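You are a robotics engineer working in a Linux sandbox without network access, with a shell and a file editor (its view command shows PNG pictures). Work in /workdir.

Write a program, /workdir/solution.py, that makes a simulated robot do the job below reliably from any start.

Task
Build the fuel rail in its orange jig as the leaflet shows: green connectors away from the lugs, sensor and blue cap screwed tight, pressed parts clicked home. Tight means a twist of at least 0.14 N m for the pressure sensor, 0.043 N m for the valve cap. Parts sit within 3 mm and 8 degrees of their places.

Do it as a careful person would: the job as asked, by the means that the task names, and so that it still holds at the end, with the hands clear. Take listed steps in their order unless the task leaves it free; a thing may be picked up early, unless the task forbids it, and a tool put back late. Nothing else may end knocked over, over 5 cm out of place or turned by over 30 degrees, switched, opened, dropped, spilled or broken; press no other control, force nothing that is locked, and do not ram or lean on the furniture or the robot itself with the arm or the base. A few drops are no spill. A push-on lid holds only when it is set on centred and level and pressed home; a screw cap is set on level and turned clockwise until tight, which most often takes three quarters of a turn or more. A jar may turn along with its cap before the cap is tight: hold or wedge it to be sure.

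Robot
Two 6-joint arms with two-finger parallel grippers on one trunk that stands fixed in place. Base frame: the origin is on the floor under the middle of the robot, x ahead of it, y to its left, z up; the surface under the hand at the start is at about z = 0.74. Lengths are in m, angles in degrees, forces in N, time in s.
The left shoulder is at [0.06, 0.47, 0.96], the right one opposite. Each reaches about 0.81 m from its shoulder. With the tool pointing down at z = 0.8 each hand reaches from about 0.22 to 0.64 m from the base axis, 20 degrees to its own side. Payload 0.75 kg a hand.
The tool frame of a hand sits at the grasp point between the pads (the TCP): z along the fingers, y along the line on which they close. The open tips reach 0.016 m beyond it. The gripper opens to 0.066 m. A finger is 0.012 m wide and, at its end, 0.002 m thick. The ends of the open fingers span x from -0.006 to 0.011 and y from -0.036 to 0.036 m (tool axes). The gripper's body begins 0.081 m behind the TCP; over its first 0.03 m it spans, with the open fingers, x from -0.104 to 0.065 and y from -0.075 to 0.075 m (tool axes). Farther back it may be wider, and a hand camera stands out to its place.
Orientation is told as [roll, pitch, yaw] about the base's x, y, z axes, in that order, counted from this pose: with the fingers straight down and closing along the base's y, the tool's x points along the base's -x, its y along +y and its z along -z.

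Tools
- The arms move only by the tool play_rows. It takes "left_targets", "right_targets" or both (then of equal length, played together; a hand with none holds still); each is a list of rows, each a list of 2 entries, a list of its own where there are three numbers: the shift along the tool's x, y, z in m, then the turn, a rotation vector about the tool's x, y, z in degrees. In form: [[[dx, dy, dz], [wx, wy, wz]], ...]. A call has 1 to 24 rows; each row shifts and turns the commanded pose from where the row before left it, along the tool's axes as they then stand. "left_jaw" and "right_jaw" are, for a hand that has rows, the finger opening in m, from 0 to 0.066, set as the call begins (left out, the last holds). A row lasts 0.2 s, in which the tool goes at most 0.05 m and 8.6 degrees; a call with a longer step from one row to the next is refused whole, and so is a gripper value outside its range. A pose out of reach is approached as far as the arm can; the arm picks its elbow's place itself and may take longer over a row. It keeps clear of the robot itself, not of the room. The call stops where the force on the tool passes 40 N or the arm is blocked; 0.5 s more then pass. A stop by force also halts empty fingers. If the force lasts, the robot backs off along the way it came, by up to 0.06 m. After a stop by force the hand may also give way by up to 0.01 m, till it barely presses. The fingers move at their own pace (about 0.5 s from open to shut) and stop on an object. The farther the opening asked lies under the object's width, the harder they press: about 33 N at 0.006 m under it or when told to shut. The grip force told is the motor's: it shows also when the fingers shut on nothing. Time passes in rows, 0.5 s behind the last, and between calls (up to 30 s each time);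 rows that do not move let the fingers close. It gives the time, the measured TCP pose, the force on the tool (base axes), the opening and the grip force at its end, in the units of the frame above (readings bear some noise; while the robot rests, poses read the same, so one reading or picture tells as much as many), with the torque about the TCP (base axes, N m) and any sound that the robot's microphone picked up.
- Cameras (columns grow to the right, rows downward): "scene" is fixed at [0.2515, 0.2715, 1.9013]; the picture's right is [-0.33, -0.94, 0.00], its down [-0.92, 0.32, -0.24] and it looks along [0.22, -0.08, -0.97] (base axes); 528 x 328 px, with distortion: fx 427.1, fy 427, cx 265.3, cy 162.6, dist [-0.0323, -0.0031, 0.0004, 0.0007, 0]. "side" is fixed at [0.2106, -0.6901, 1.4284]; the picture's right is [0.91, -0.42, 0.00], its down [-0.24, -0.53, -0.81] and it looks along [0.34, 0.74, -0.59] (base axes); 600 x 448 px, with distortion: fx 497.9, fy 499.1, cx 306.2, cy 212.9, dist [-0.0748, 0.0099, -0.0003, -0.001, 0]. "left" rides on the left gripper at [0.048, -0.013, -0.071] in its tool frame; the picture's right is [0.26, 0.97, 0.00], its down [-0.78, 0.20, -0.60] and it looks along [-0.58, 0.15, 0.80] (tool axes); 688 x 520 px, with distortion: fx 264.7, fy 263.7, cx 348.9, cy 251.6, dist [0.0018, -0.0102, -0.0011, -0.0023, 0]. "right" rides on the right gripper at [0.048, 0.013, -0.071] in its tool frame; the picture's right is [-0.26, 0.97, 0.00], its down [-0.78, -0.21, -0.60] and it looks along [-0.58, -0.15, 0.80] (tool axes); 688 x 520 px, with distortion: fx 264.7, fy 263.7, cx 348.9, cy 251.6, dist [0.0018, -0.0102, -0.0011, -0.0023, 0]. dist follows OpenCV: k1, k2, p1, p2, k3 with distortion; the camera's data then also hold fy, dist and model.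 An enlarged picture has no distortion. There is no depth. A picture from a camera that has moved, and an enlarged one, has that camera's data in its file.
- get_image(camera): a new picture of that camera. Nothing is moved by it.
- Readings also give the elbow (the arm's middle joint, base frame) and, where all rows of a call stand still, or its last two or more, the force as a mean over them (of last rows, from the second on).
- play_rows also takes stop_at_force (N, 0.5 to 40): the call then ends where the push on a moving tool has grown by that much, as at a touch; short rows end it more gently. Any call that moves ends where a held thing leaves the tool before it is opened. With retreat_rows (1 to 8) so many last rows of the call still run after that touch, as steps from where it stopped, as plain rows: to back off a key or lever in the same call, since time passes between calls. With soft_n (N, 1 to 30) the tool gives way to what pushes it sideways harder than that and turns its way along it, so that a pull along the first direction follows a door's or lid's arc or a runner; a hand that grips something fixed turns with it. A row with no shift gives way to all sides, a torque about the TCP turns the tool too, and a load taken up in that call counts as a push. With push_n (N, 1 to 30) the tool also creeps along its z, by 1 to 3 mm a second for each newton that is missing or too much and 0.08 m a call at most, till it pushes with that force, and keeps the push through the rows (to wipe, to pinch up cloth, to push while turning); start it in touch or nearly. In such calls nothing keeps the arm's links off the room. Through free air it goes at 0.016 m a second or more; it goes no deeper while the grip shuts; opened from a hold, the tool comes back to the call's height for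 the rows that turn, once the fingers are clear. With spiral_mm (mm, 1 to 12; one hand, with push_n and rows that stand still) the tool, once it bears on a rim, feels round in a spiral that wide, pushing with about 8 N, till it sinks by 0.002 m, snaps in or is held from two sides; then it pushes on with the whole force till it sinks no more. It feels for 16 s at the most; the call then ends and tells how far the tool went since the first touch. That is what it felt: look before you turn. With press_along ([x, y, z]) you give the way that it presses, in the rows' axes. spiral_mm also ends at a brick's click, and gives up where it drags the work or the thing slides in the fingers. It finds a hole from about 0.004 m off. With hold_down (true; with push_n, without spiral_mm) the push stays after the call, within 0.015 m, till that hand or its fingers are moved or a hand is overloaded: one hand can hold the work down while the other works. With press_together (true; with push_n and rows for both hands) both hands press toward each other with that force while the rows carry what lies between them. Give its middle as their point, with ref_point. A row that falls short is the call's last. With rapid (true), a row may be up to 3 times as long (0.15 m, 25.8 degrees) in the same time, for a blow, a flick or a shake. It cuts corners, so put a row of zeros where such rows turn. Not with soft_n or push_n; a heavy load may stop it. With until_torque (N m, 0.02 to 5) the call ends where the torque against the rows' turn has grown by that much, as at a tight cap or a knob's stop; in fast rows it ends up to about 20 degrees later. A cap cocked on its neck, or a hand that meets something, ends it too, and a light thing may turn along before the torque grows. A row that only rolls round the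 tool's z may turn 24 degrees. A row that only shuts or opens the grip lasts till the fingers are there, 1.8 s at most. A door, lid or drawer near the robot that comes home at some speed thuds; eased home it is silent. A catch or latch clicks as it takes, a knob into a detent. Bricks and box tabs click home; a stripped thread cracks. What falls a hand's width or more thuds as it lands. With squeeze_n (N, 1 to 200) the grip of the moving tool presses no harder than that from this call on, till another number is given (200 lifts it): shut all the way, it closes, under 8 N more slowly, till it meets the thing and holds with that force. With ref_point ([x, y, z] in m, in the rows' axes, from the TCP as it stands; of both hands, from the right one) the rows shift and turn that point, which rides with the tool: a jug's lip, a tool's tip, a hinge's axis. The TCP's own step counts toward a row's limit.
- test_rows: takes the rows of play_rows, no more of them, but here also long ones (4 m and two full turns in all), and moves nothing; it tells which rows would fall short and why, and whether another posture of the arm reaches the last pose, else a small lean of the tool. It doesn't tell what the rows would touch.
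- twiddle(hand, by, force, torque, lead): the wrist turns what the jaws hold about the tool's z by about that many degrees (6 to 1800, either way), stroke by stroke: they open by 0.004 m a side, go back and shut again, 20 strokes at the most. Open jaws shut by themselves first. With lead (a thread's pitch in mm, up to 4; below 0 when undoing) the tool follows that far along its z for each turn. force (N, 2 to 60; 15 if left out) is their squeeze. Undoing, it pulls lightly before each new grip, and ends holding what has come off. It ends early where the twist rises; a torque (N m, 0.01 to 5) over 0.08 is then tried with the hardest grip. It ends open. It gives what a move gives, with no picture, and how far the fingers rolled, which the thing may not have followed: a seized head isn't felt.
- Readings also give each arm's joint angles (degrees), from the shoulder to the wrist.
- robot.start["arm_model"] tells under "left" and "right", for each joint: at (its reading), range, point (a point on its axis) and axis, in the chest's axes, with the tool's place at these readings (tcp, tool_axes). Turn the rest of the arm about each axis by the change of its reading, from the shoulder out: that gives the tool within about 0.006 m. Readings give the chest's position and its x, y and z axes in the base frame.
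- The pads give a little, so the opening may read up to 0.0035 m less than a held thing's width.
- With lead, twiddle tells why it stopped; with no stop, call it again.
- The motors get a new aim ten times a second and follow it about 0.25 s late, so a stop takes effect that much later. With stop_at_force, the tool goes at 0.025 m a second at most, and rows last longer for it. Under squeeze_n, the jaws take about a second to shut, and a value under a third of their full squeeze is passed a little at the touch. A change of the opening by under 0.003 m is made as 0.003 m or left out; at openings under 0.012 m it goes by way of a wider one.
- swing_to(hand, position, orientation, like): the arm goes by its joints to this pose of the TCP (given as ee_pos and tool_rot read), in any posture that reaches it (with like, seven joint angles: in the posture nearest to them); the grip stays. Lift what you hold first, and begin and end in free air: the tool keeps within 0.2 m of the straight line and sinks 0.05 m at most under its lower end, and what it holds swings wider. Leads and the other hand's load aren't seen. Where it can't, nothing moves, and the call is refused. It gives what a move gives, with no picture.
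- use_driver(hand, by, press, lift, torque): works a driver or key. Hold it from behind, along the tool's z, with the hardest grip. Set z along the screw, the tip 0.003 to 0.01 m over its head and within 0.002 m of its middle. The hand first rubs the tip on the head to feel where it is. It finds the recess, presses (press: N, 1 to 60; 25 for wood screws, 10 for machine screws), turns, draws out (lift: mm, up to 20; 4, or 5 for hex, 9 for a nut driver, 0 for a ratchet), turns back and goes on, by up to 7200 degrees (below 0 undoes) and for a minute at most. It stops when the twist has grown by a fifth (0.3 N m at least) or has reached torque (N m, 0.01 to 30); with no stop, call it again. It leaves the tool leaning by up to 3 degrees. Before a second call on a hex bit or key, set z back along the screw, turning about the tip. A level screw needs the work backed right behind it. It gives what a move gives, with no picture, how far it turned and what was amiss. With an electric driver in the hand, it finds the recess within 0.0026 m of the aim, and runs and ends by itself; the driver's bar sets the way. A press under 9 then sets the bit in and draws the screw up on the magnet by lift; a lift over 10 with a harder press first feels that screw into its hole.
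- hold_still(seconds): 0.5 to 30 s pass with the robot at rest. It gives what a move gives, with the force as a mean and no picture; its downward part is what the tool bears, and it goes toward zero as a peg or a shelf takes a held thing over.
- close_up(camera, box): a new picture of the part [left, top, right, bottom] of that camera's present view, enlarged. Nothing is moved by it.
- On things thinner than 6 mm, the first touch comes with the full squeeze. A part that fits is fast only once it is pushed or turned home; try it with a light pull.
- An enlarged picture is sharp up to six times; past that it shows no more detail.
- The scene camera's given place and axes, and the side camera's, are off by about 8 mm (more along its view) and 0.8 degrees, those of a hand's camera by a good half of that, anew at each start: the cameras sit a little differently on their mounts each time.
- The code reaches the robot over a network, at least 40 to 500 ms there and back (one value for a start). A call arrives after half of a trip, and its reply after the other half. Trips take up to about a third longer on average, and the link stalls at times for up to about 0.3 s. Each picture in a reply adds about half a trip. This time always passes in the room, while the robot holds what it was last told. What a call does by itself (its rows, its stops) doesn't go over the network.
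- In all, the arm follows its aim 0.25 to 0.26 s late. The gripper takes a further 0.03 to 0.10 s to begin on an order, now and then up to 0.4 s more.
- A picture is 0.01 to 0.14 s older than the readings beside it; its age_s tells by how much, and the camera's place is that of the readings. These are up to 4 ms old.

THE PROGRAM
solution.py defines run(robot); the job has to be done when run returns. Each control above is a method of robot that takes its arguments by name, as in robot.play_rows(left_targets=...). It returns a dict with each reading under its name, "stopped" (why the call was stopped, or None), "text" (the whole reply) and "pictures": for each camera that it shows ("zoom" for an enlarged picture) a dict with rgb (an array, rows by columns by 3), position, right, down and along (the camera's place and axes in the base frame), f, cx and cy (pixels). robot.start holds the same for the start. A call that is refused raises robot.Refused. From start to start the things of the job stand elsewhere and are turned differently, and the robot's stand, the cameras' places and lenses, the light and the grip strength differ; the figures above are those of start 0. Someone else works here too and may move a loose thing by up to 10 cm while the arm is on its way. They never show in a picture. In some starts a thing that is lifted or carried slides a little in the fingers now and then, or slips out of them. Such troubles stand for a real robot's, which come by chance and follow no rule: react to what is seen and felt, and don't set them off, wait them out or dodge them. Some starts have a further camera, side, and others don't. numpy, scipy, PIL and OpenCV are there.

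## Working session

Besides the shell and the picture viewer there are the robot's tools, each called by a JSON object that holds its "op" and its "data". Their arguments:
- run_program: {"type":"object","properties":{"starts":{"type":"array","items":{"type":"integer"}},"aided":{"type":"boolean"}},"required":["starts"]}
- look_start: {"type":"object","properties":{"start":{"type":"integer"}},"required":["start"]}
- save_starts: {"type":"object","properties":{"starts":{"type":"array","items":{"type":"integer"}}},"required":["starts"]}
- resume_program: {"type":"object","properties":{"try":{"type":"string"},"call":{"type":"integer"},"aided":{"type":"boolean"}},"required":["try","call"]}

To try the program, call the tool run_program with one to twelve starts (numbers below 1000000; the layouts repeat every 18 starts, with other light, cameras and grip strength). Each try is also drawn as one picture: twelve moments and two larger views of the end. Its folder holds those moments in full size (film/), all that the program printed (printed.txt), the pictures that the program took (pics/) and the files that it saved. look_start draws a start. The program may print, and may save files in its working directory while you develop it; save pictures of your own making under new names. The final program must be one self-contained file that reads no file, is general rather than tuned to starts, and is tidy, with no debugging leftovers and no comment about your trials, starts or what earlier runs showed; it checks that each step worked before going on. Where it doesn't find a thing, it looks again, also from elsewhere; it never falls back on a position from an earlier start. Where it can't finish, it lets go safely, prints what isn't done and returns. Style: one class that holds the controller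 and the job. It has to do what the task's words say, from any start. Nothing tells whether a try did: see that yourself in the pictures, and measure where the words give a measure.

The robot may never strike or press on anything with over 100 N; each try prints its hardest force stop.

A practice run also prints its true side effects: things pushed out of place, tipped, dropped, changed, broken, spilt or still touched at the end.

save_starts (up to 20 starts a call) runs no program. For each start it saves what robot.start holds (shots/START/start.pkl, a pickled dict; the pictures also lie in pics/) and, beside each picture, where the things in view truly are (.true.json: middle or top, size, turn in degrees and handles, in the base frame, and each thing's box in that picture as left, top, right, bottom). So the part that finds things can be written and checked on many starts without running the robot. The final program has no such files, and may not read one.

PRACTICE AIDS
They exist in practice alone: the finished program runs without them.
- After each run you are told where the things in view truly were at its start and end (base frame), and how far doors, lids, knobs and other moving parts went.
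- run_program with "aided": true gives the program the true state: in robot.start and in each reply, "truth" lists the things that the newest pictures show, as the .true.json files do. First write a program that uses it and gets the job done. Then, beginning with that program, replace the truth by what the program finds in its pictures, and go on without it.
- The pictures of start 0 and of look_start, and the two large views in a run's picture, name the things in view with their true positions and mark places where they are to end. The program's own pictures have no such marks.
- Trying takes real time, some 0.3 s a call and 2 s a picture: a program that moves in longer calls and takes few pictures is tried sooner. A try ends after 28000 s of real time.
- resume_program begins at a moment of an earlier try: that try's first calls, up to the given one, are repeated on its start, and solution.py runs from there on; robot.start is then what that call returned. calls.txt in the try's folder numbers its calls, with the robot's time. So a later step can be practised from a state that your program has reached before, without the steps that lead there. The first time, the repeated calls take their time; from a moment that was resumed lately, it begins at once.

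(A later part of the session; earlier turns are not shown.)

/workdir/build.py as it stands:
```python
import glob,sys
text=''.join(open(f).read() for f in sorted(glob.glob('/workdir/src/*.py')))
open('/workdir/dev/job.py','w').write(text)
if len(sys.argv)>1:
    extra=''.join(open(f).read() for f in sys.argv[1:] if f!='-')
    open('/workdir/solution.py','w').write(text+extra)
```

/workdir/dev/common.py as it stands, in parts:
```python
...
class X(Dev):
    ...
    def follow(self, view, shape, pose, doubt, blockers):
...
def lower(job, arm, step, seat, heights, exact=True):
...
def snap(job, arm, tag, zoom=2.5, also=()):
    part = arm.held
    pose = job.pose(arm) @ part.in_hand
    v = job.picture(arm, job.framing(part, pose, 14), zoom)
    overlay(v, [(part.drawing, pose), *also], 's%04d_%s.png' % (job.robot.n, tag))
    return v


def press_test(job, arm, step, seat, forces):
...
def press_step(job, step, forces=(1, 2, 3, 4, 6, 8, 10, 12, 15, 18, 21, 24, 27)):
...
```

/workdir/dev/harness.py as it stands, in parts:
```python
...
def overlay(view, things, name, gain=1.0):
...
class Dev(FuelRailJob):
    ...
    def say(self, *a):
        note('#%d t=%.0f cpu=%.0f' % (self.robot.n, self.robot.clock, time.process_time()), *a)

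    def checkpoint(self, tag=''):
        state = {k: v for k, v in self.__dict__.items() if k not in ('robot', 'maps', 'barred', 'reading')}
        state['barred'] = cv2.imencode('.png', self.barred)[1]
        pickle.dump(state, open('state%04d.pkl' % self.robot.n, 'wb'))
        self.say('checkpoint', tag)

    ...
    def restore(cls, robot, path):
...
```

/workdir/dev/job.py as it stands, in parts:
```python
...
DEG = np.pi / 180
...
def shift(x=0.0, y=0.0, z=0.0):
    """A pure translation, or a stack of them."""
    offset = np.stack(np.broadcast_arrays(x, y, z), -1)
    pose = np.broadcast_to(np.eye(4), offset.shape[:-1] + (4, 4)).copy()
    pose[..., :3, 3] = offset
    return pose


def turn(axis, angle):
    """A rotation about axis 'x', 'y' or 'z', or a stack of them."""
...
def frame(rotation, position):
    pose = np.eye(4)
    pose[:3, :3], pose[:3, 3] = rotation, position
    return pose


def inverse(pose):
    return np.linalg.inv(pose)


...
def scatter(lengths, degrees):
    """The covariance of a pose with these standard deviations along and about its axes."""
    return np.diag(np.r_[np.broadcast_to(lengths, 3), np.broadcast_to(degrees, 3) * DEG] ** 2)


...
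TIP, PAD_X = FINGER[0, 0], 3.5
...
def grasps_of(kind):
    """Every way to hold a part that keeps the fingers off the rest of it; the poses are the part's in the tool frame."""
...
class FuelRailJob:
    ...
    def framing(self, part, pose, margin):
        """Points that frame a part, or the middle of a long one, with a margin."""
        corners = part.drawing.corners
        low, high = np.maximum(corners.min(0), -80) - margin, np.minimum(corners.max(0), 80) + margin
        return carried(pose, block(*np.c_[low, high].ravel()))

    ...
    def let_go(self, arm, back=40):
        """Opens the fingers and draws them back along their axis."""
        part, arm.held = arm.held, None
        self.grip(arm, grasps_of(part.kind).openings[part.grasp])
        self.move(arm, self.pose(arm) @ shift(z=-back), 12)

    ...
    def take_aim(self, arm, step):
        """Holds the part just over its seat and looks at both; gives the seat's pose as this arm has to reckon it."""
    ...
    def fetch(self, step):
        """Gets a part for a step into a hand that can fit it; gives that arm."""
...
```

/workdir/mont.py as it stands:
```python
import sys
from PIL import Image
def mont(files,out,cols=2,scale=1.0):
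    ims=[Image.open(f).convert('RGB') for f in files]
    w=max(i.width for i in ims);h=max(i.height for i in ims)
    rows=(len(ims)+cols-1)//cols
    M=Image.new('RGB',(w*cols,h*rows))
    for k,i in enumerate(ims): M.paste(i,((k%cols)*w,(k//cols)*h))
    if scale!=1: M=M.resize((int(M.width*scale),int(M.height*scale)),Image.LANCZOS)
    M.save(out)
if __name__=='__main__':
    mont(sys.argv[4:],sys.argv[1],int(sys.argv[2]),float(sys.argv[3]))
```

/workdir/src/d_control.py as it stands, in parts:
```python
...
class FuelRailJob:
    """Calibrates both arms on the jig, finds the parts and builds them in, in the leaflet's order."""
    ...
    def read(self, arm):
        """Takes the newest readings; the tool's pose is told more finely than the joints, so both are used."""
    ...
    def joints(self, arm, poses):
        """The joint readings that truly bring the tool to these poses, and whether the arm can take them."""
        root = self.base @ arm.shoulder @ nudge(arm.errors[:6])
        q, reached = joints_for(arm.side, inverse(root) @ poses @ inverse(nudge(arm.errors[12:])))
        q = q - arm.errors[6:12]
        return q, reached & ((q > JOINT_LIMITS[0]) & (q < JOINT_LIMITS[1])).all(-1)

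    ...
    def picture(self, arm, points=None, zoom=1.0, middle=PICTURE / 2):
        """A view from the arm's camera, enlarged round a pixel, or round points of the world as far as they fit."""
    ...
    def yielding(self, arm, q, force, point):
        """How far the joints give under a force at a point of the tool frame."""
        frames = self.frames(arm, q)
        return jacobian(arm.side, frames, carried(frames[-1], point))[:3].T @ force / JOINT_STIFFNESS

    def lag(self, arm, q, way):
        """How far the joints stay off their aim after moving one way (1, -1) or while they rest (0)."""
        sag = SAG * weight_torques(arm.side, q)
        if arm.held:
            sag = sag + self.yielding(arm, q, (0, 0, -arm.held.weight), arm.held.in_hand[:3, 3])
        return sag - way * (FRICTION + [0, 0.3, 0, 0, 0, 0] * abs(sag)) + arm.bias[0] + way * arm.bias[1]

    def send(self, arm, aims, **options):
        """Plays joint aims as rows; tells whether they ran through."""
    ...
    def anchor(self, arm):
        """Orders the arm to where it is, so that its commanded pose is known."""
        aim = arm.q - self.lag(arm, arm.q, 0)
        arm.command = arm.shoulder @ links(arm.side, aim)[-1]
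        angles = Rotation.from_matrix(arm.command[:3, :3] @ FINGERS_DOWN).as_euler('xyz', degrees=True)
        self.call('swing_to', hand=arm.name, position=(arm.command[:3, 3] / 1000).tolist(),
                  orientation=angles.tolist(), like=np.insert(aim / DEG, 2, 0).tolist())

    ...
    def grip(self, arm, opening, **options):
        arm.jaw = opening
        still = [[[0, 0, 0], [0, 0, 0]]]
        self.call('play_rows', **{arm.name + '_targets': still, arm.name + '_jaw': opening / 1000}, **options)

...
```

```bash
cd /workdir; cat > dev/exp9.py <<'EOF'


def stroke(job, arm, seat, in_hand, a0, a1, push, h=None):
    P = job.pose(arm) @ in_hand
    h = P[2, 3] - seat[2, 3] if h is None else h
    angles = np.linspace(a0, a1, int(abs(a1 - a0) / 7.5) + 2)[1:]
    path = list(job.joints(arm, shift(z=h) @ seat @ turn('z', angles * DEG) @ inverse(in_hand))[0])
    aims, last, way = [], arm.q, np.zeros(6)
    for q in path:
        way = np.clip(way + (q - last) / (0.03 * DEG), -1, 1)
        aims.append(q - job.lag(arm, q, way) + job.yielding(arm, q, (0, 0, -push), (PAD_X, 0, TIP)))
        last = q
    ok = job.send(arm, aims + aims[-1:] * 2)
    P = job.pose(arm) @ in_hand
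    r = job.reading
    if a1 < a0:
        job.say('stroke', P[:3, 3] - seat[:3, 3], 'lag6 %.2f' % ((aims[-1] - arm.q)[5] / DEG * arm.side), 'tau6 %.3f' % (arm.told[:3, 2] @ r[arm.name + '_torque']), 'F', r[arm.name + '_wrist_force'], 'T', r[arm.name + '_torque'], 'open %.1f' % arm.opening, r[arm.name + '_finger_force'])


def screw_on(job, arm, step, seat, squeezes, every=2):
    part = arm.held
    in_hand = part.in_hand
    for k, sq in enumerate(squeezes):
        job.grip(arm, 0.0, squeeze_n=sq)
        stroke(job, arm, seat, in_hand, 45, -45, 3)
        job.send(arm, [arm.q - job.lag(arm, arm.q, 0)])
        pose = job.pose(arm) @ in_hand
        job.grip(arm, grasps_of(part.kind).openings[part.grasp])
        stroke(job, arm, seat, in_hand, -45, 45, 0)
        if k % every == 0:
            v = job.picture(arm, job.framing(part, pose, 14), 3)
            host = job.follow(v, step.host[0], step.host[1], scatter(0.8, 0.2), [(part.drawing, pose)])
            if part.kind == 'sensor':
                fit = max((FuelRailJob.follow(job, v, part.drawing, frame(turn('z', a * DEG)[:3, :3], [*seat[:2, 3], pose[2, 3]]), scatter((0.5, 0.5, 2), (0.5, 0.5, 8)), []) for a in (0, 15, 30, 45)), key=lambda f: f.merit)
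                overlay(v, [(part.drawing, fit.pose)], 'h%04d.png' % job.robot.n)
            else:
                fit = job.follow(v, part.drawing, frame(pose[:3, :3], [*seat[:2, 3], pose[2, 3]]), scatter((0.5, 0.5, 2), (0.5, 0.5, 20)), [])
            rel = inverse(step.seat) @ step.host[1] @ inverse(host.pose) @ fit.pose
            job.say('HEIGHT sq', sq, rel[:3, 3], 'yaw %.0f' % (np.arctan2(rel[1, 0], rel[0, 0]) / DEG % 60))


def trial(robot):
    job = X.restore(robot, '/workdir/runs/021_start0/state0217.pkl')
    job.robot.n = 285
    arm, step = job.arms[0], job.steps[3]
    for a in job.arms:
        job.read(a)
    arm.jaw = 23.3
    job.anchor(arm)
    seat = step.seat @ turn('z', -15 * DEG)
    P = job.pose(arm) @ arm.held.in_hand
    seat = frame(P[:3, :3], step.seat[:3, 3] + (-0.5, -0.2, 0)) @ turn('z', -45 * DEG)
    seat = step.seat @ shift(-0.5, -0.2, 0) @ turn('z', np.arctan2(seat[1, 0], seat[0, 0]))
    screw_on(job, arm, step, seat, [8] * 8 + [12, 12, 16, 16, 22, 22, 200, 200])
EOF
python3 build.py dev/harness.py dev/common.py dev/exp9.py; sed -n 283,288p runs/021_start0/calls.txt | cut -c1-100
```

```text
283 592.9 s play_rows
284 594.2 s play_rows
285 597.9 s play_rows
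286 598.3 s close_up
287 599.8 s play_rows
288 601.7 s play_rows
```

{"op": "resume_program", "data": {"try": "runs/021_start0", "call": 285}}

```text
start 0: the program ran to its end; ended at 798 s after 89 calls; force stops 0; side effects: rail tube is still touched; picture: runs/022_start0/film.png
truly, at the start (base frame, m): fuel rail middle [0.651, 0.078, 0.769], turned -92.0 degrees; cushion ring middle [0.419, 0.633, 0.745], turned -69.0 degrees; nozzle cap middle [0.299, 0.193, 0.749], turned 174.0 degrees; cushion ring middle [0.304, 0.501, 0.745], turned -59.0 degrees; nozzle cap middle [0.716, 0.389, 0.749], turned -104.0 degrees; cushion ring middle [0.407, 0.381, 0.745], turned 162.0 degrees; nozzle cap middle [0.467, 0.475, 0.749], turned -146.0 degrees; cushion ring middle [0.358, 0.268, 0.745], turned 109.0 degrees; nozzle cap middle [0.678, 0.458, 0.749], turned 116.0 degrees; fuel injector middle [0.4, 0.186, 0.748], turned 147.0 degrees; fuel injector middle [0.495, 0.054, 0.756], turned 116.0 degrees; fuel injector middle [0.597, 0.461, 0.748], turned 35.0 degrees; fuel injector middle [0.419, 0.126, 0.748], turned -84.0 degrees; pressure sensor middle [0.621, -0.342, 0.752], turned -95.0 degrees; pulse damper middle [0.577, 0.14, 0.756], turned -104.0 degrees; mounting bush middle [0.612, -0.294, 0.749], turned -178.0 degrees
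truly, at the end (base frame, m): fuel rail middle [0.518, 0.1, 0.795], turned -90.0 degrees; cushion ring middle [0.419, 0.633, 0.745], turned -69.0 degrees; nozzle cap middle [0.299, 0.193, 0.749], turned 174.0 degrees; cushion ring middle [0.304, 0.501, 0.745], turned -59.0 degrees; nozzle cap middle [0.716, 0.389, 0.749], turned -104.0 degrees; cushion ring middle [0.407, 0.381, 0.745], turned 162.0 degrees; nozzle cap middle [0.467, 0.475, 0.749], turned -146.0 degrees; cushion ring middle [0.358, 0.268, 0.745], turned 109.0 degrees; nozzle cap middle [0.678, 0.458, 0.749], turned 116.0 degrees; fuel injector middle [0.4, 0.186, 0.748], turned 147.0 degrees; fuel injector middle [0.495, 0.054, 0.756], turned 116.0 degrees; fuel injector middle [0.597, 0.461, 0.748], turned 35.0 degrees; fuel injector middle [0.419, 0.126, 0.748], turned -84.0 degrees; pressure sensor middle [0.621, -0.342, 0.752], turned -95.0 degrees; pulse damper middle [0.505, 0.007, 0.801], turned -76.0 degrees; mounting bush middle [0.612, -0.294, 0.749], turned -178.0 degrees
```

```bash
cd /workdir; cat runs/022_start0/log.txt | grep -v follow | cut -c1-230; python3 mont.py tmp/m.png 2 1 runs/021_start0/f0231_24.png $(ls runs/022_start0/f*.png | tail -1)
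```

```text
#288 t=605 cpu=1 stroke [-0.46 -0.02  1.65] lag6 0.01 tau6 -0.020 F [18.6, -10.9, -3.7] T [0.15, 0.31, 0.03] open 14.1 6.5
#292 t=611 cpu=1 HEIGHT sq 8 [ 0.08 -0.17  1.63] yaw 49
#294 t=618 cpu=1 stroke [-1.97 -1.02  0.53] lag6 0.20 tau6 -0.059 F [18.8, -12.3, -0.6] T [0.23, 0.26, 0.07] open 14.1 8.7
#299 t=630 cpu=1 stroke [-1.59 -1.   -0.92] lag6 0.07 tau6 -0.071 F [20.6, -12.5, 0.7] T [0.11, 0.25, 0.08] open 14.1 8.8
#303 t=636 cpu=1 HEIGHT sq 8 [-0.02  0.01  1.09] yaw 46
#305 t=642 cpu=1 stroke [-2.44 -0.99 -3.9 ] lag6 0.44 tau6 -0.093 F [13.0, -9.4, -1.1] T [-0.02, -0.1, 0.09] open 13.8 6.7
#310 t=654 cpu=1 stroke [-3.37 -1.29 -5.75] lag6 0.25 tau6 -0.032 F [14.3, -9.7, -0.2] T [0.18, 0.17, 0.04] open 13.8 7.8
#314 t=661 cpu=2 HEIGHT sq 8 [-0.05  0.17  0.72] yaw 46
#316 t=667 cpu=2 stroke [-3.74 -1.59 -8.15] lag6 0.18 tau6 -0.044 F [13.4, -8.9, -0.5] T [-0.08, -0.11, 0.04] open 14.4 6.0
#321 t=679 cpu=2 stroke [-4.1  -1.61 -8.95] lag6 -0.03 tau6 -0.027 F [15.7, -9.4, -0.7] T [0.05, 0.09, 0.03] open 14.4 7.3
#325 t=686 cpu=2 HEIGHT sq 8 [-0.17  0.25  0.54] yaw 43
#327 t=692 cpu=2 stroke [-3.82 -1.43 -9.24] lag6 0.09 tau6 -0.011 F [19.1, -12.3, -0.1] T [0.21, 0.17, 0.02] open 14.4 7.7
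#332 t=704 cpu=2 stroke [-4.43 -1.56 -8.57] lag6 0.03 tau6 -0.059 F [12.6, -6.8, 0.5] T [0.0, 0.04, 0.06] open 14.1 11.3
#336 t=711 cpu=2 HEIGHT sq 12 [-0.15  0.29  0.5 ] yaw 46
#338 t=717 cpu=2 stroke [-4.61 -1.73 -8.56] lag6 0.26 tau6 0.002 F [19.5, -12.5, 0.1] T [0.2, 0.27, 0.01] open 14.1 11.1
#343 t=729 cpu=3 stroke [-5.42 -1.86 -8.96] lag6 -0.23 tau6 0.002 F [13.4, -8.7, -1.1] T [0.03, 0.05, 0.0] open 14.1 16.5
#347 t=736 cpu=3 HEIGHT sq 16 [-0.1   0.22  0.62] yaw 44
#349 t=742 cpu=3 stroke [-4.55 -1.34 -9.05] lag6 -0.19 tau6 -0.069 F [19.4, -12.1, -0.2] T [0.13, 0.3, 0.08] open 14.1 16.1
#354 t=754 cpu=3 stroke [-4.92 -1.91 -9.83] lag6 0.07 tau6 -0.075 F [16.2, -8.1, -0.8] T [0.09, 0.12, 0.08] open 14.1 18.6
#358 t=761 cpu=3 HEIGHT sq 22 [-0.18  0.41  0.18] yaw 49
#360 t=767 cpu=3 stroke [ -9.58  -2.26 -10.95] lag6 -0.06 tau6 -0.050 F [18.7, -9.2, -0.2] T [0.16, 0.21, 0.06] open 11.5 17.6
#365 t=779 cpu=3 stroke [-10.    -2.69 -10.9 ] lag6 -0.02 tau6 0.003 F [13.0, -4.7, -0.5] T [-0.15, -0.11, -0.01] open 10.9 32.7
#369 t=786 cpu=4 HEIGHT sq 200 [-0.08 -0.    1.13] yaw 47
#371 t=792 cpu=4 stroke [-10.65  -2.8  -10.45] lag6 0.15 tau6 -0.082 F [19.7, -7.9, 0.1] T [0.12, 0.43, 0.1] open 10.2 33.4
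```

View /workdir/tmp/m.png

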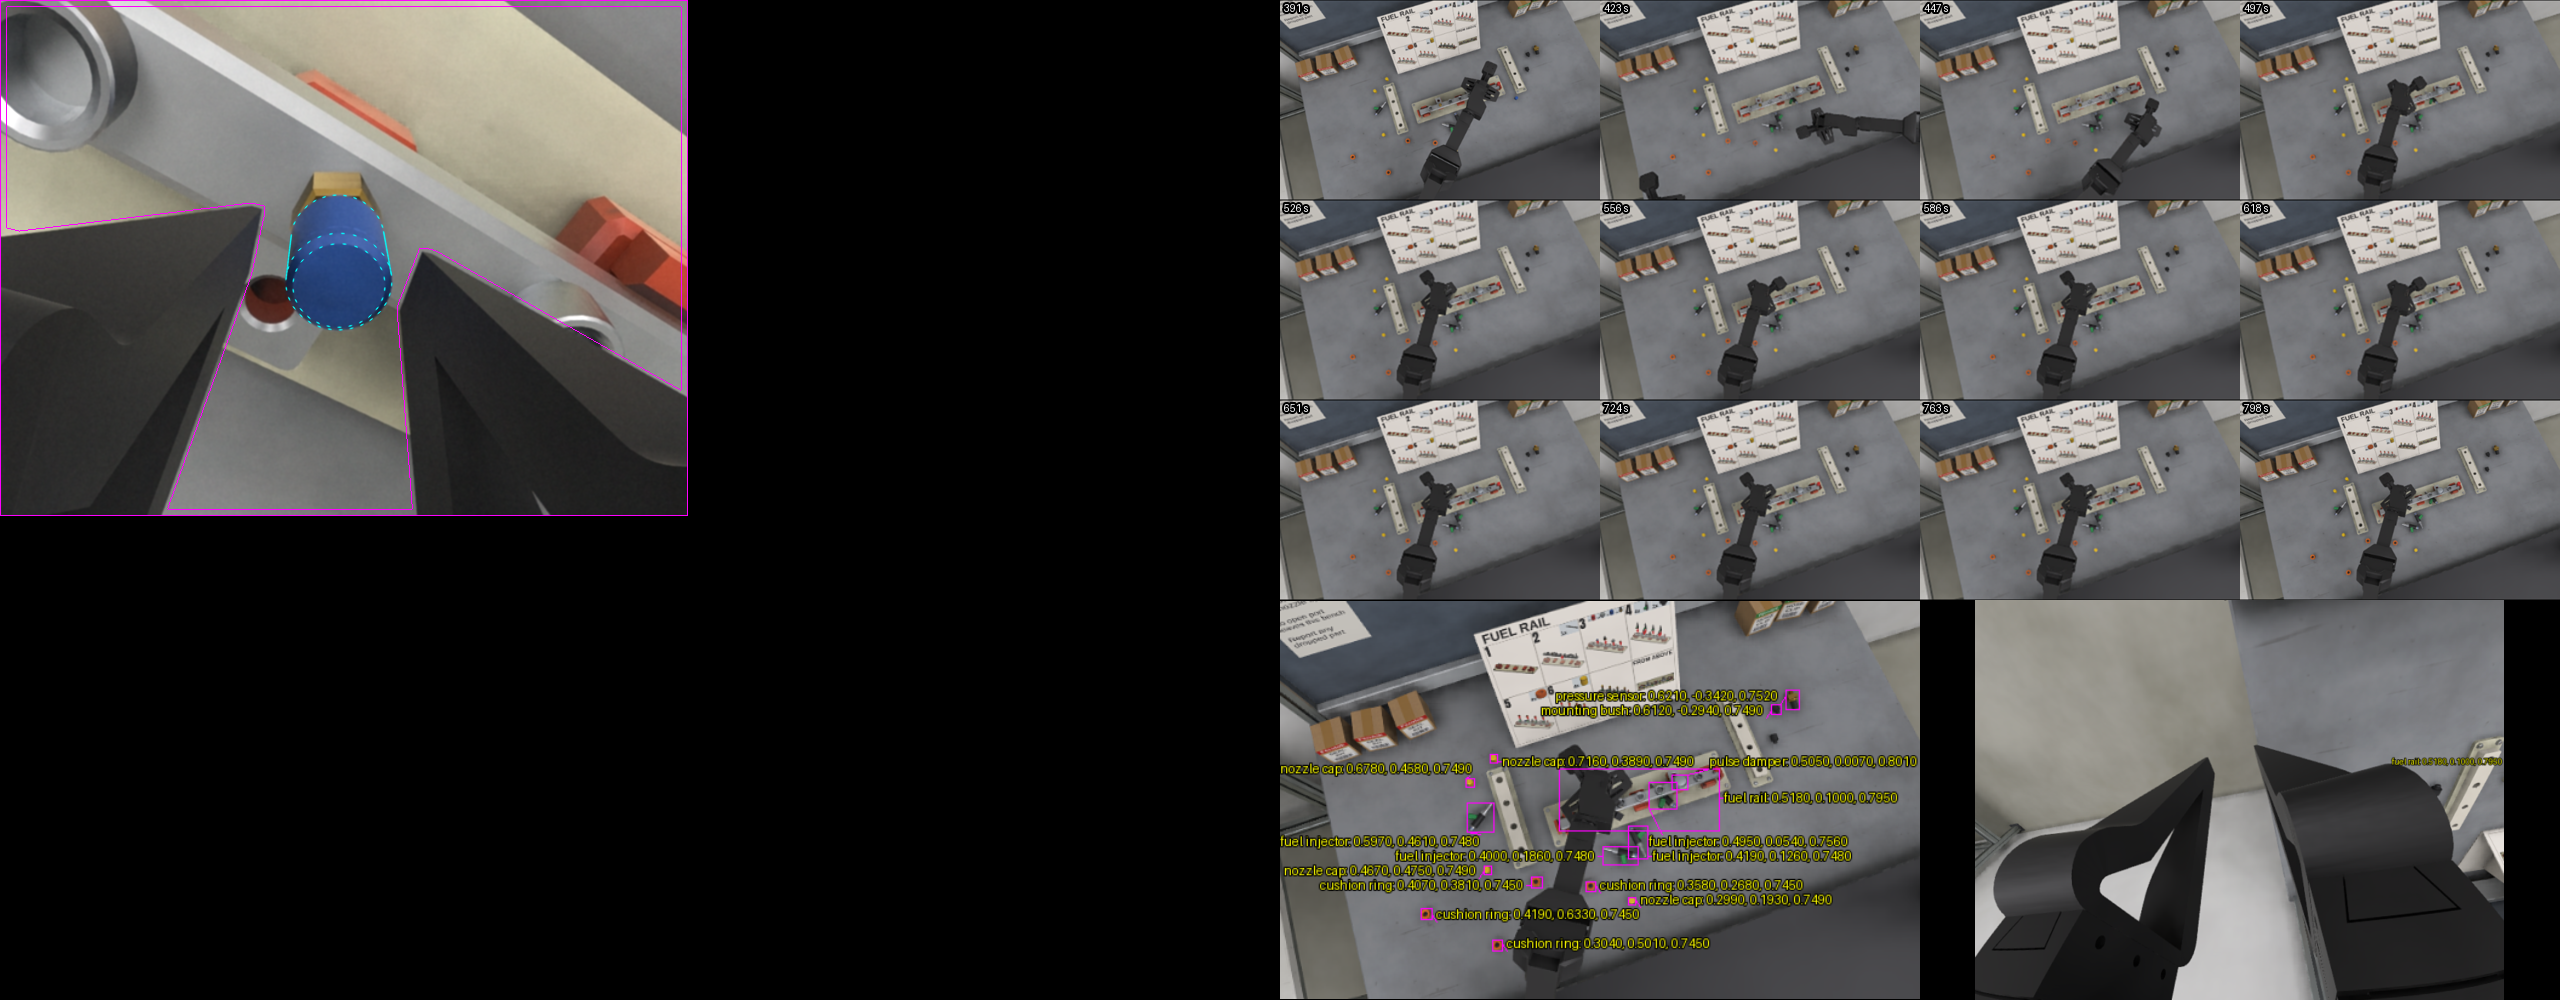

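```bash
cd /workdir; cat > dev/exp9.py <<'EOF'


def stroke(job, arm, seat, in_hand, a0, a1, push, h, **options):
    angles = np.linspace(a0, a1, int(abs(a1 - a0) / 7.5) + 2)[1:]
    path = list(job.joints(arm, shift(z=h) @ seat @ turn('z', angles * DEG) @ inverse(in_hand))[0])
    aims, last, way = [], arm.q, np.zeros(6)
    for q in path:
        way = np.clip(way + (q - last) / (0.03 * DEG), -1, 1)
        aims.append(q - job.lag(arm, q, way) + job.yielding(arm, q, (0, 0, -push), (PAD_X, 0, TIP)))
        last = q
    anchor, job.anchor = job.anchor, lambda arm: None
    ok = job.send(arm, aims, **options)
    del job.anchor
    P = job.pose(arm) @ in_hand
    r = job.reading
    rel = inverse(seat) @ P
    a = np.arctan2(rel[1, 0], rel[0, 0]) / DEG
    if a1 < a0:
        job.say('stroke to %.0f' % a, options, P[:3, 3] - seat[:3, 3], 'tau6 %.3f' % (arm.told[:3, 2] @ r[arm.name + '_torque']), 'F', r[arm.name + '_wrist_force'], 'T', r[arm.name + '_torque'], 'open %.1f' % arm.opening, r[arm.name + '_finger_force'])
    if not ok:
        job.anchor(arm)
    return a


def screw_on(job, arm, step, seat, plan, h, every=2):
    part = arm.held
    in_hand = part.in_hand
    for k, (sq, torque) in enumerate(plan):
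        job.grip(arm, 0.0, squeeze_n=sq)
        a = stroke(job, arm, seat, in_hand, 45, -45, 0, h, until_torque=torque)
        job.send(arm, [arm.q - job.lag(arm, arm.q, 0)])
        pose = shift(z=h) @ seat
        job.grip(arm, grasps_of(part.kind).openings[part.grasp])
        stroke(job, arm, seat, in_hand, a, 45, 0, h)
        if k % every == 0:
            v = job.picture(arm, job.framing(part, pose, 14), 3)
            host = job.follow(v, step.host[0], step.host[1], scatter(0.8, 0.2), [(part.drawing, pose)])
            if part.kind == 'sensor':
                fit = max((FuelRailJob.follow(job, v, part.drawing, frame(turn('z', a * DEG)[:3, :3], [*seat[:2, 3], pose[2, 3]]), scatter((0.5, 0.5, 2), (0.5, 0.5, 8)), []) for a in (0, 15, 30, 45)), key=lambda f: f.merit)
                overlay(v, [(part.drawing, fit.pose)], 'h%04d.png' % job.robot.n)
            else:
                fit = job.follow(v, part.drawing, frame(pose[:3, :3], [*seat[:2, 3], pose[2, 3]]), scatter((0.5, 0.5, 2), (0.5, 0.5, 20)), [])
            rel = inverse(step.seat) @ step.host[1] @ inverse(host.pose) @ fit.pose
            job.say('HEIGHT sq', sq, rel[:3, 3], 'yaw %.0f' % (np.arctan2(rel[1, 0], rel[0, 0]) / DEG % 60))
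            h = max(rel[2, 3] - 0.3, 0)
EOF
cat > dev/exp10.py <<'EOF'


def trial(robot):
    job = X.restore(robot, '/workdir/runs/021_start0/state0217.pkl')
    job.robot.n = 285
    arm, step = job.arms[0], job.steps[3]
    for a in job.arms:
        job.read(a)
    arm.jaw = 23.3
    job.anchor(arm)
    P = job.pose(arm) @ arm.held.in_hand
    seat = frame(P[:3, :3], step.seat[:3, 3] + (-0.5, -0.2, 0)) @ turn('z', -45 * DEG)
    seat = step.seat @ shift(-0.5, -0.2, 0) @ turn('z', np.arctan2(seat[1, 0], seat[0, 0]))
    screw_on(job, arm, step, seat, [(200, 0.08)] * 5 + [(200, t) for t in (0.12, 0.12, 0.16, 0.2, 0.25, 0.3, 0.4, 0.6)], 1.0)
EOF
python3 build.py dev/harness.py dev/common.py dev/exp9.py dev/exp10.py
```

```text
(no output)
```

{"op": "resume_program", "data": {"try": "runs/021_start0", "call": 285}}

```text
start 0: the program ran to its end; ended at 741 s after 78 calls; force stops 0; side effects: none; picture: runs/023_start0/film.png
truly, at the start (base frame, m): fuel rail middle [0.651, 0.078, 0.769], turned -92.0 degrees; cushion ring middle [0.419, 0.633, 0.745], turned -69.0 degrees; nozzle cap middle [0.299, 0.193, 0.749], turned 174.0 degrees; cushion ring middle [0.304, 0.501, 0.745], turned -59.0 degrees; nozzle cap middle [0.716, 0.389, 0.749], turned -104.0 degrees; cushion ring middle [0.407, 0.381, 0.745], turned 162.0 degrees; nozzle cap middle [0.467, 0.475, 0.749], turned -146.0 degrees; cushion ring middle [0.358, 0.268, 0.745], turned 109.0 degrees; nozzle cap middle [0.678, 0.458, 0.749], turned 116.0 degrees; fuel injector middle [0.4, 0.186, 0.748], turned 147.0 degrees; fuel injector middle [0.495, 0.054, 0.756], turned 116.0 degrees; fuel injector middle [0.597, 0.461, 0.748], turned 35.0 degrees; fuel injector middle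 [0.419, 0.126, 0.748], turned -84.0 degrees; pressure sensor middle [0.621, -0.342, 0.752], turned -95.0 degrees; pulse damper middle [0.577, 0.14, 0.756], turned -104.0 degrees; mounting bush middle [0.612, -0.294, 0.749], turned -178.0 degrees
truly, at the end (base frame, m): fuel rail middle [0.518, 0.101, 0.795], turned -90.0 degrees; cushion ring middle [0.419, 0.633, 0.745], turned -69.0 degrees; nozzle cap middle [0.299, 0.193, 0.749], turned 174.0 degrees; cushion ring middle [0.304, 0.501, 0.745], turned -59.0 degrees; nozzle cap middle [0.716, 0.389, 0.749], turned -104.0 degrees; cushion ring middle [0.407, 0.381, 0.745], turned 162.0 degrees; nozzle cap middle [0.467, 0.475, 0.749], turned -146.0 degrees; cushion ring middle [0.358, 0.268, 0.745], turned 109.0 degrees; nozzle cap middle [0.678, 0.458, 0.749], turned 116.0 degrees; fuel injector middle [0.4, 0.186, 0.748], turned 147.0 degrees; fuel injector middle [0.495, 0.054, 0.756], turned 116.0 degrees; fuel injector middle [0.597, 0.461, 0.748], turned 35.0 degrees; fuel injector middle [0.419, 0.126, 0.748], turned -84.0 degrees; pressure sensor middle [0.621, -0.342, 0.752], turned -95.0 degrees; pulse damper middle [0.505, 0.008, 0.801], turned -76.0 degrees; mounting bush middle [0.612, -0.294, 0.749], turned -178.0 degrees
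```

```bash
cd /workdir; cat runs/023_start0/log.txt | grep -v follow | cut -c1-260
```

```text
#288 t=604 cpu=0 stroke to -44 {'until_torque': 0.08} [-0.36  0.4   2.25] tau6 -0.229 F [16.9, -9.7, -3.6] T [0.2, 0.31, 0.24] open 13.4 32.5
#292 t=610 cpu=1 HEIGHT sq 200 [ 0.16 -0.19  1.54] yaw 27
   #294 play_rows: stopped in row 3 (left hand): the torque grew by the amount asked; the commanded pose is now the measured one
#294 t=613 cpu=1 stroke to 42 {'until_torque': 0.08} [-0.17  0.79  1.85] tau6 0.138 F [3.6, -2.1, 0.7] T [0.03, -0.11, -0.14] open 13.4 33.3
   #300 play_rows: stopped in row 3 (left hand): the torque grew by the amount asked; the commanded pose is now the measured one
#300 t=620 cpu=1 stroke to 34 {'until_torque': 0.08} [0.   0.01 1.66] tau6 0.077 F [7.1, -4.1, 2.2] T [-0.03, -0.09, -0.08] open 13.4 33.3
#305 t=625 cpu=1 HEIGHT sq 200 [ 0.15 -0.19  1.53] yaw 30
   #307 play_rows: stopped in row 3 (left hand): the torque grew by the amount asked; the commanded pose is now the measured one
#307 t=629 cpu=1 stroke to 39 {'until_torque': 0.08} [-0.3   0.79  1.6 ] tau6 0.158 F [8.5, -5.6, 1.9] T [0.21, 0.2, -0.15] open 13.4 32.5
   #313 play_rows: stopped in row 6 (left hand): the torque grew by the amount asked; the commanded pose is now the measured one
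#313 t=637 cpu=1 stroke to 15 {'until_torque': 0.08} [-0.07  0.89  1.77] tau6 0.150 F [-2.2, 1.5, 0.0] T [-0.17, -0.31, -0.16] open 13.1 32.6
#318 t=642 cpu=1 HEIGHT sq 200 [ 0.16 -0.2   1.54] yaw 28
#320 t=649 cpu=2 stroke to -44 {'until_torque': 0.12} [-0.2   0.33  0.87] tau6 -0.289 F [20.4, -13.3, 0.2] T [0.13, 0.31, 0.3] open 13.4 32.7
   #325 play_rows: stopped in row 3 (left hand): the torque grew by the amount asked; the commanded pose is now the measured one
#325 t=657 cpu=2 stroke to 41 {'until_torque': 0.12} [-0.34  0.83  1.57] tau6 0.128 F [11.4, -7.4, 2.6] T [-0.04, -0.05, -0.13] open 13.4 33.1
#330 t=662 cpu=2 HEIGHT sq 200 [-0.07 -0.09  1.31] yaw 34
#332 t=670 cpu=2 stroke to -44 {'until_torque': 0.16} [-0.89 -0.    0.57] tau6 -0.250 F [16.2, -11.0, -0.1] T [0.19, 0.23, 0.26] open 13.4 32.6
#337 t=684 cpu=2 stroke to -44 {'until_torque': 0.2} [-1.25 -0.09  1.15] tau6 -0.269 F [19.9, -13.5, -0.7] T [0.12, 0.35, 0.28] open 13.4 32.6
#341 t=690 cpu=2 HEIGHT sq 200 [ 0.13 -0.16  1.44] yaw 27
#343 t=698 cpu=2 stroke to -45 {'until_torque': 0.25} [-1.36 -0.08  1.55] tau6 -0.209 F [11.7, -8.1, -1.1] T [-0.12, -0.29, 0.2] open 13.4 32.6
#348 t=711 cpu=2 stroke to -44 {'until_torque': 0.3} [-0.88  0.2   2.1 ] tau6 -0.190 F [10.6, -8.3, -1.1] T [-0.13, -0.3, 0.18] open 13.4 32.4
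#352 t=717 cpu=3 HEIGHT sq 200 [ 0.04 -0.13  1.4 ] yaw 35
#354 t=724 cpu=3 stroke to -44 {'until_torque': 0.4} [-0.69  0.15  2.24] tau6 -0.228 F [20.3, -12.8, 0.1] T [0.2, 0.34, 0.24] open 13.4 32.7
#359 t=735 cpu=3 stroke to -44 {'until_torque': 0.6} [-2.03 -0.23  2.07] tau6 -0.239 F [19.7, -13.6, 0.1] T [0.21, 0.25, 0.25] open 13.4 33.1
#363 t=740 cpu=3 HEIGHT sq 200 [ 0.14 -0.19  1.55] yaw 32
```

```bash
cd /workdir; cat > dev/exp10.py <<'EOF'


def trial(robot):
    job = X.restore(robot, '/workdir/runs/021_start0/state0288.pkl')
    step = job.steps[4]
    arm = job.fetch(step)
    if arm is None:
        return job.say('FETCH FAILED')
    job.checkpoint('fetched')
    seat = job.take_aim(arm, step)
    if seat is None:
        return job.say('AIM FAILED')
    job.checkpoint('aimed')
    part = arm.held
    stroke(job, arm, seat, part.in_hand, 0, 45, 0, step.depth + 7)
    lower(job, arm, step, seat @ turn('z', 45 * DEG), (step.depth + 2,))
    press_test(job, arm, step, seat @ turn('z', 45 * DEG), (2, 3, 4, 5))
    snap(job, arm, 'set', also=[step.host])
    h = (job.pose(arm) @ part.in_hand)[2, 3] - seat[2, 3]
    screw_on(job, arm, step, seat, [(200, 5)] * 6, h - 1)
    job.checkpoint('part way')
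EOF
python3 build.py dev/harness.py dev/common.py dev/exp9.py dev/exp10.py
```

```text
(no output)
```

{"op": "resume_program", "data": {"try": "runs/021_start0", "call": 288}}

```text
start 0: the program ran to its end; ended at 731 s after 59 calls; force stops 0; side effects: none; picture: runs/024_start0/film.png
truly, at the start (base frame, m): fuel rail middle [0.651, 0.078, 0.769], turned -92.0 degrees; cushion ring middle [0.419, 0.633, 0.745], turned -69.0 degrees; nozzle cap middle [0.299, 0.193, 0.749], turned 174.0 degrees; cushion ring middle [0.304, 0.501, 0.745], turned -59.0 degrees; nozzle cap middle [0.716, 0.389, 0.749], turned -104.0 degrees; cushion ring middle [0.407, 0.381, 0.745], turned 162.0 degrees; nozzle cap middle [0.467, 0.475, 0.749], turned -146.0 degrees; cushion ring middle [0.358, 0.268, 0.745], turned 109.0 degrees; nozzle cap middle [0.678, 0.458, 0.749], turned 116.0 degrees; fuel injector middle [0.4, 0.186, 0.748], turned 147.0 degrees; fuel injector middle [0.495, 0.054, 0.756], turned 116.0 degrees; fuel injector middle [0.597, 0.461, 0.748], turned 35.0 degrees; fuel injector middle [0.419, 0.126, 0.748], turned -84.0 degrees; pressure sensor middle [0.621, -0.342, 0.752], turned -95.0 degrees; pulse damper middle [0.577, 0.14, 0.756], turned -104.0 degrees; mounting bush middle [0.612, -0.294, 0.749], turned -178.0 degrees
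truly, at the end (base frame, m): fuel rail middle [0.518, 0.1, 0.795], turned -90.0 degrees; cushion ring middle [0.419, 0.633, 0.745], turned -69.0 degrees; nozzle cap middle [0.299, 0.193, 0.749], turned 174.0 degrees; cushion ring middle [0.304, 0.501, 0.745], turned -59.0 degrees; nozzle cap middle [0.716, 0.389, 0.749], turned -104.0 degrees; cushion ring middle [0.407, 0.381, 0.745], turned 162.0 degrees; nozzle cap middle [0.467, 0.475, 0.749], turned -146.0 degrees; cushion ring middle [0.358, 0.268, 0.745], turned 109.0 degrees; nozzle cap middle [0.678, 0.458, 0.749], turned 116.0 degrees; fuel injector middle [0.4, 0.186, 0.748], turned 147.0 degrees; fuel injector middle [0.495, 0.054, 0.756], turned 116.0 degrees; fuel injector middle [0.597, 0.461, 0.748], turned 35.0 degrees; fuel injector middle [0.419, 0.126, 0.748], turned -84.0 degrees; pressure sensor middle [0.505, 0.1, 0.811], turned -11.0 degrees; pulse damper middle [0.505, 0.007, 0.801], turned -76.0 degrees; mounting bush middle [0.612, -0.294, 0.749], turned -178.0 degrees
```

```bash
cd /workdir; cat runs/024_start0/log.txt | cut -c1-260
```

```text
#288 t=0 cpu=1 pick sensor [443.66 138.34  15.07] tilt 98
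#291 t=611 cpu=2 follow f0291_35.png merit 0.61 moved [-0.17  0.45 -0.26] [ 0.28  0.09 -0.24]
#293 t=616 cpu=2 close_on right open 26.2 [1.56 0.   0.05] q [12. 57. 54.  0. 63. 17.]
#294 t=618 cpu=2 picked right w 27.7 end 1 lean -90 tcp [444.68 126.57  52.39] open 26.2 ff 33.0 F [-15.3, -1.9, -3.7] T [0.14, -0.33, -0.01] 
#294 t=618 cpu=2 meeting cost 3.2 fitting 1.5 [ -0.21   0.67  -0.71 359.51  50.8  821.3 ]
#299 t=632 cpu=2 follow f0299_36.png merit 0.68 moved [ 0.08 -0.17  0.49] [-0.28  0.16  0.6 ]
#301 t=637 cpu=2 close_on left open 15.7 [-0.23  0.   -0.7 ] q [ 37.  31. 105.  67.  46.   7.]
#303 t=641 cpu=2 handed [True, False] [15.7, 36.5]
#303 t=641 cpu=2 checkpoint fetched
#306 t=651 cpu=2 follow f0306_37.png merit 0.74 moved [ 0.31 -0.14 -0.59] [-0.72 -0.5   0.67]
#306 t=651 cpu=3 follow f0306_38.png merit 0.80 moved [-0.52 -0.38  0.33] [0.07 0.   0.01]
#306 t=651 cpu=3 checkpoint aimed
#308 t=656 cpu=3 h 11.8 [-0.65 -1.74 10.2 ] tilt [-0.27  0.25 -0.01] F [0.7, -0.7, -2.9] open 15.7
#309 t=657 cpu=3 F  2 [-0.31 -1.91  7.64] tilt [-0.2  0.3 -0.1] [5.2, -6.0, 6.2] open 15.7
#310 t=659 cpu=3 F  3 [-0.19 -1.54  7.54] tilt [-0.1  0.2 -0.1] [-8.6, 7.8, 6.4] open 15.7
#311 t=660 cpu=3 F  4 [-0.23 -1.35  7.55] tilt [-0.1  0.2 -0. ] [-8.9, 9.1, 5.9] open 15.7
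#312 t=662 cpu=3 F  5 [-0.46 -1.41  7.4 ] tilt [-0.2  0.2  0. ] [-3.2, 2.9, 10.2] open 15.7
#313 t=663 cpu=3 relaxed [-0.54 -1.97  7.61] [-9.0, 9.0, -6.8]
#316 t=668 cpu=3 stroke to -45 {'until_torque': 5} [-0.92 -0.98  7.16] tau6 0.013 F [-18.3, 13.9, -0.3] T [-0.08, -0.36, 0.04] open 15.7 33.1
#320 t=674 cpu=3 follow f0320_39.png merit 0.79 moved [-0.55 -0.26  0.37] [0.07 0.02 0.03]
#320 t=674 cpu=4 HEIGHT sq 200 [-0.02 -0.25  7.04] yaw 17
#322 t=680 cpu=4 stroke to -45 {'until_torque': 5} [-1.03 -1.05  6.87] tau6 0.015 F [-17.9, 13.5, 0.1] T [-0.1, -0.44, 0.05] open 15.7 32.8
#327 t=691 cpu=4 stroke to -45 {'until_torque': 5} [-2.02 -0.8   7.06] tau6 0.022 F [-18.5, 15.1, 0.5] T [-0.1, -0.44, 0.04] open 15.7 32.9
#331 t=697 cpu=4 follow f0331_40.png merit 0.78 moved [-0.71 -0.06  0.18] [0.06 0.   0.02]
#331 t=697 cpu=5 HEIGHT sq 200 [-0.04 -0.27  6.32] yaw 18
#333 t=703 cpu=5 stroke to -45 {'until_torque': 5} [-1.89 -1.08  6.78] tau6 -0.000 F [-18.6, 15.2, 0.3] T [-0.06, -0.34, 0.05] open 15.7 32.9
#338 t=713 cpu=5 stroke to -45 {'until_torque': 5} [-1.96 -1.2   6.38] tau6 -0.014 F [-12.2, 10.3, 0.9] T [0.1, -0.16, 0.04] open 15.7 33.1
#342 t=719 cpu=5 follow f0342_41.png merit 0.77 moved [-0.49 -0.65  0.22] [0.05 0.05 0.02]
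#342 t=719 cpu=5 HEIGHT sq 200 [-0.15 -0.14  5.38] yaw 19
#344 t=725 cpu=5 stroke to -45 {'until_torque': 5} [-1.89 -0.98  5.95] tau6 -0.024 F [-11.3, 8.4, 0.6] T [0.1, -0.15, 0.05] open 15.7 33.3
#347 t=731 cpu=5 checkpoint part way
```

```bash
cd /workdir; cat > dev/exp10.py <<'EOF'


def trial(robot):
    job = X.restore(robot, '/workdir/runs/024_start0/state0347.pkl')
    step, arm = job.steps[4], job.arms[0]
    P = job.pose(arm) @ arm.held.in_hand
    seat = step.seat @ shift(-0.55, -0.35, 0) @ turn('z', np.arctan2(P[1, 0], P[0, 0]) - 45 * DEG)
    screw_on(job, arm, step, seat, [(200, 5)] * 17, 4.7)
    job.let_go(arm, 35)
    arm = job.arms[0]
    part = [p for p in job.parts if p.kind == 'sensor'][0]
    part.pose = step.seat
    part.fitted = step.done = True
    job.checkpoint('sensor')
    press_step(job, job.steps[5], (2, 3, 4, 6, 8, 10, 12, 15, 18, 21, 24))
EOF
sed -i "s/'tau6 %.3f' % (arm.told/'lag6 %.2f' % ((aims[-1] - arm.q)[5] \/ DEG * arm.side), 'tau6 %.3f' % (arm.told/" dev/exp9.py
python3 build.py dev/harness.py dev/common.py dev/exp9.py dev/exp10.py
```

```text
(no output)
```

{"op": "resume_program", "data": {"try": "runs/024_start0", "call": 347}}

```text
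start 0: the program ran to its end; ended at 1014 s after 139 calls; force stops 0; side effects: none; picture: runs/025_start0/film.png
truly, at the start (base frame, m): fuel rail middle [0.651, 0.078, 0.769], turned -92.0 degrees; cushion ring middle [0.419, 0.633, 0.745], turned -69.0 degrees; nozzle cap middle [0.299, 0.193, 0.749], turned 174.0 degrees; cushion ring middle [0.304, 0.501, 0.745], turned -59.0 degrees; nozzle cap middle [0.716, 0.389, 0.749], turned -104.0 degrees; cushion ring middle [0.407, 0.381, 0.745], turned 162.0 degrees; nozzle cap middle [0.467, 0.475, 0.749], turned -146.0 degrees; cushion ring middle [0.358, 0.268, 0.745], turned 109.0 degrees; nozzle cap middle [0.678, 0.458, 0.749], turned 116.0 degrees; fuel injector middle [0.4, 0.186, 0.748], turned 147.0 degrees; fuel injector middle [0.495, 0.054, 0.756], turned 116.0 degrees; fuel injector middle [0.597, 0.461, 0.748], turned 35.0 degrees; fuel injector middle [0.419, 0.126, 0.748], turned -84.0 degrees; pressure sensor middle [0.621, -0.342, 0.752], turned -95.0 degrees; pulse damper middle [0.577, 0.14, 0.756], turned -104.0 degrees; mounting bush middle [0.612, -0.294, 0.749], turned -178.0 degrees
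truly, at the end (base frame, m): fuel rail middle [0.518, 0.101, 0.795], turned -90.0 degrees; cushion ring middle [0.419, 0.633, 0.745], turned -69.0 degrees; nozzle cap middle [0.299, 0.193, 0.749], turned 174.0 degrees; cushion ring middle [0.304, 0.501, 0.745], turned -59.0 degrees; nozzle cap middle [0.716, 0.389, 0.749], turned -104.0 degrees; cushion ring middle [0.407, 0.381, 0.745], turned 162.0 degrees; nozzle cap middle [0.467, 0.475, 0.749], turned -146.0 degrees; cushion ring middle [0.358, 0.268, 0.745], turned 109.0 degrees; nozzle cap middle [0.678, 0.458, 0.749], turned 116.0 degrees; fuel injector middle [0.4, 0.186, 0.748], turned 147.0 degrees; fuel injector middle [0.495, 0.054, 0.756], turned 116.0 degrees; fuel injector middle [0.597, 0.461, 0.748], turned 35.0 degrees; fuel injector middle [0.419, 0.126, 0.748], turned -84.0 degrees; pressure sensor middle [0.505, 0.101, 0.808], turned 157.0 degrees; pulse damper middle [0.505, 0.008, 0.801], turned -76.0 degrees; mounting bush middle [0.531, 0.194, 0.779], turned -169.0 degrees
```

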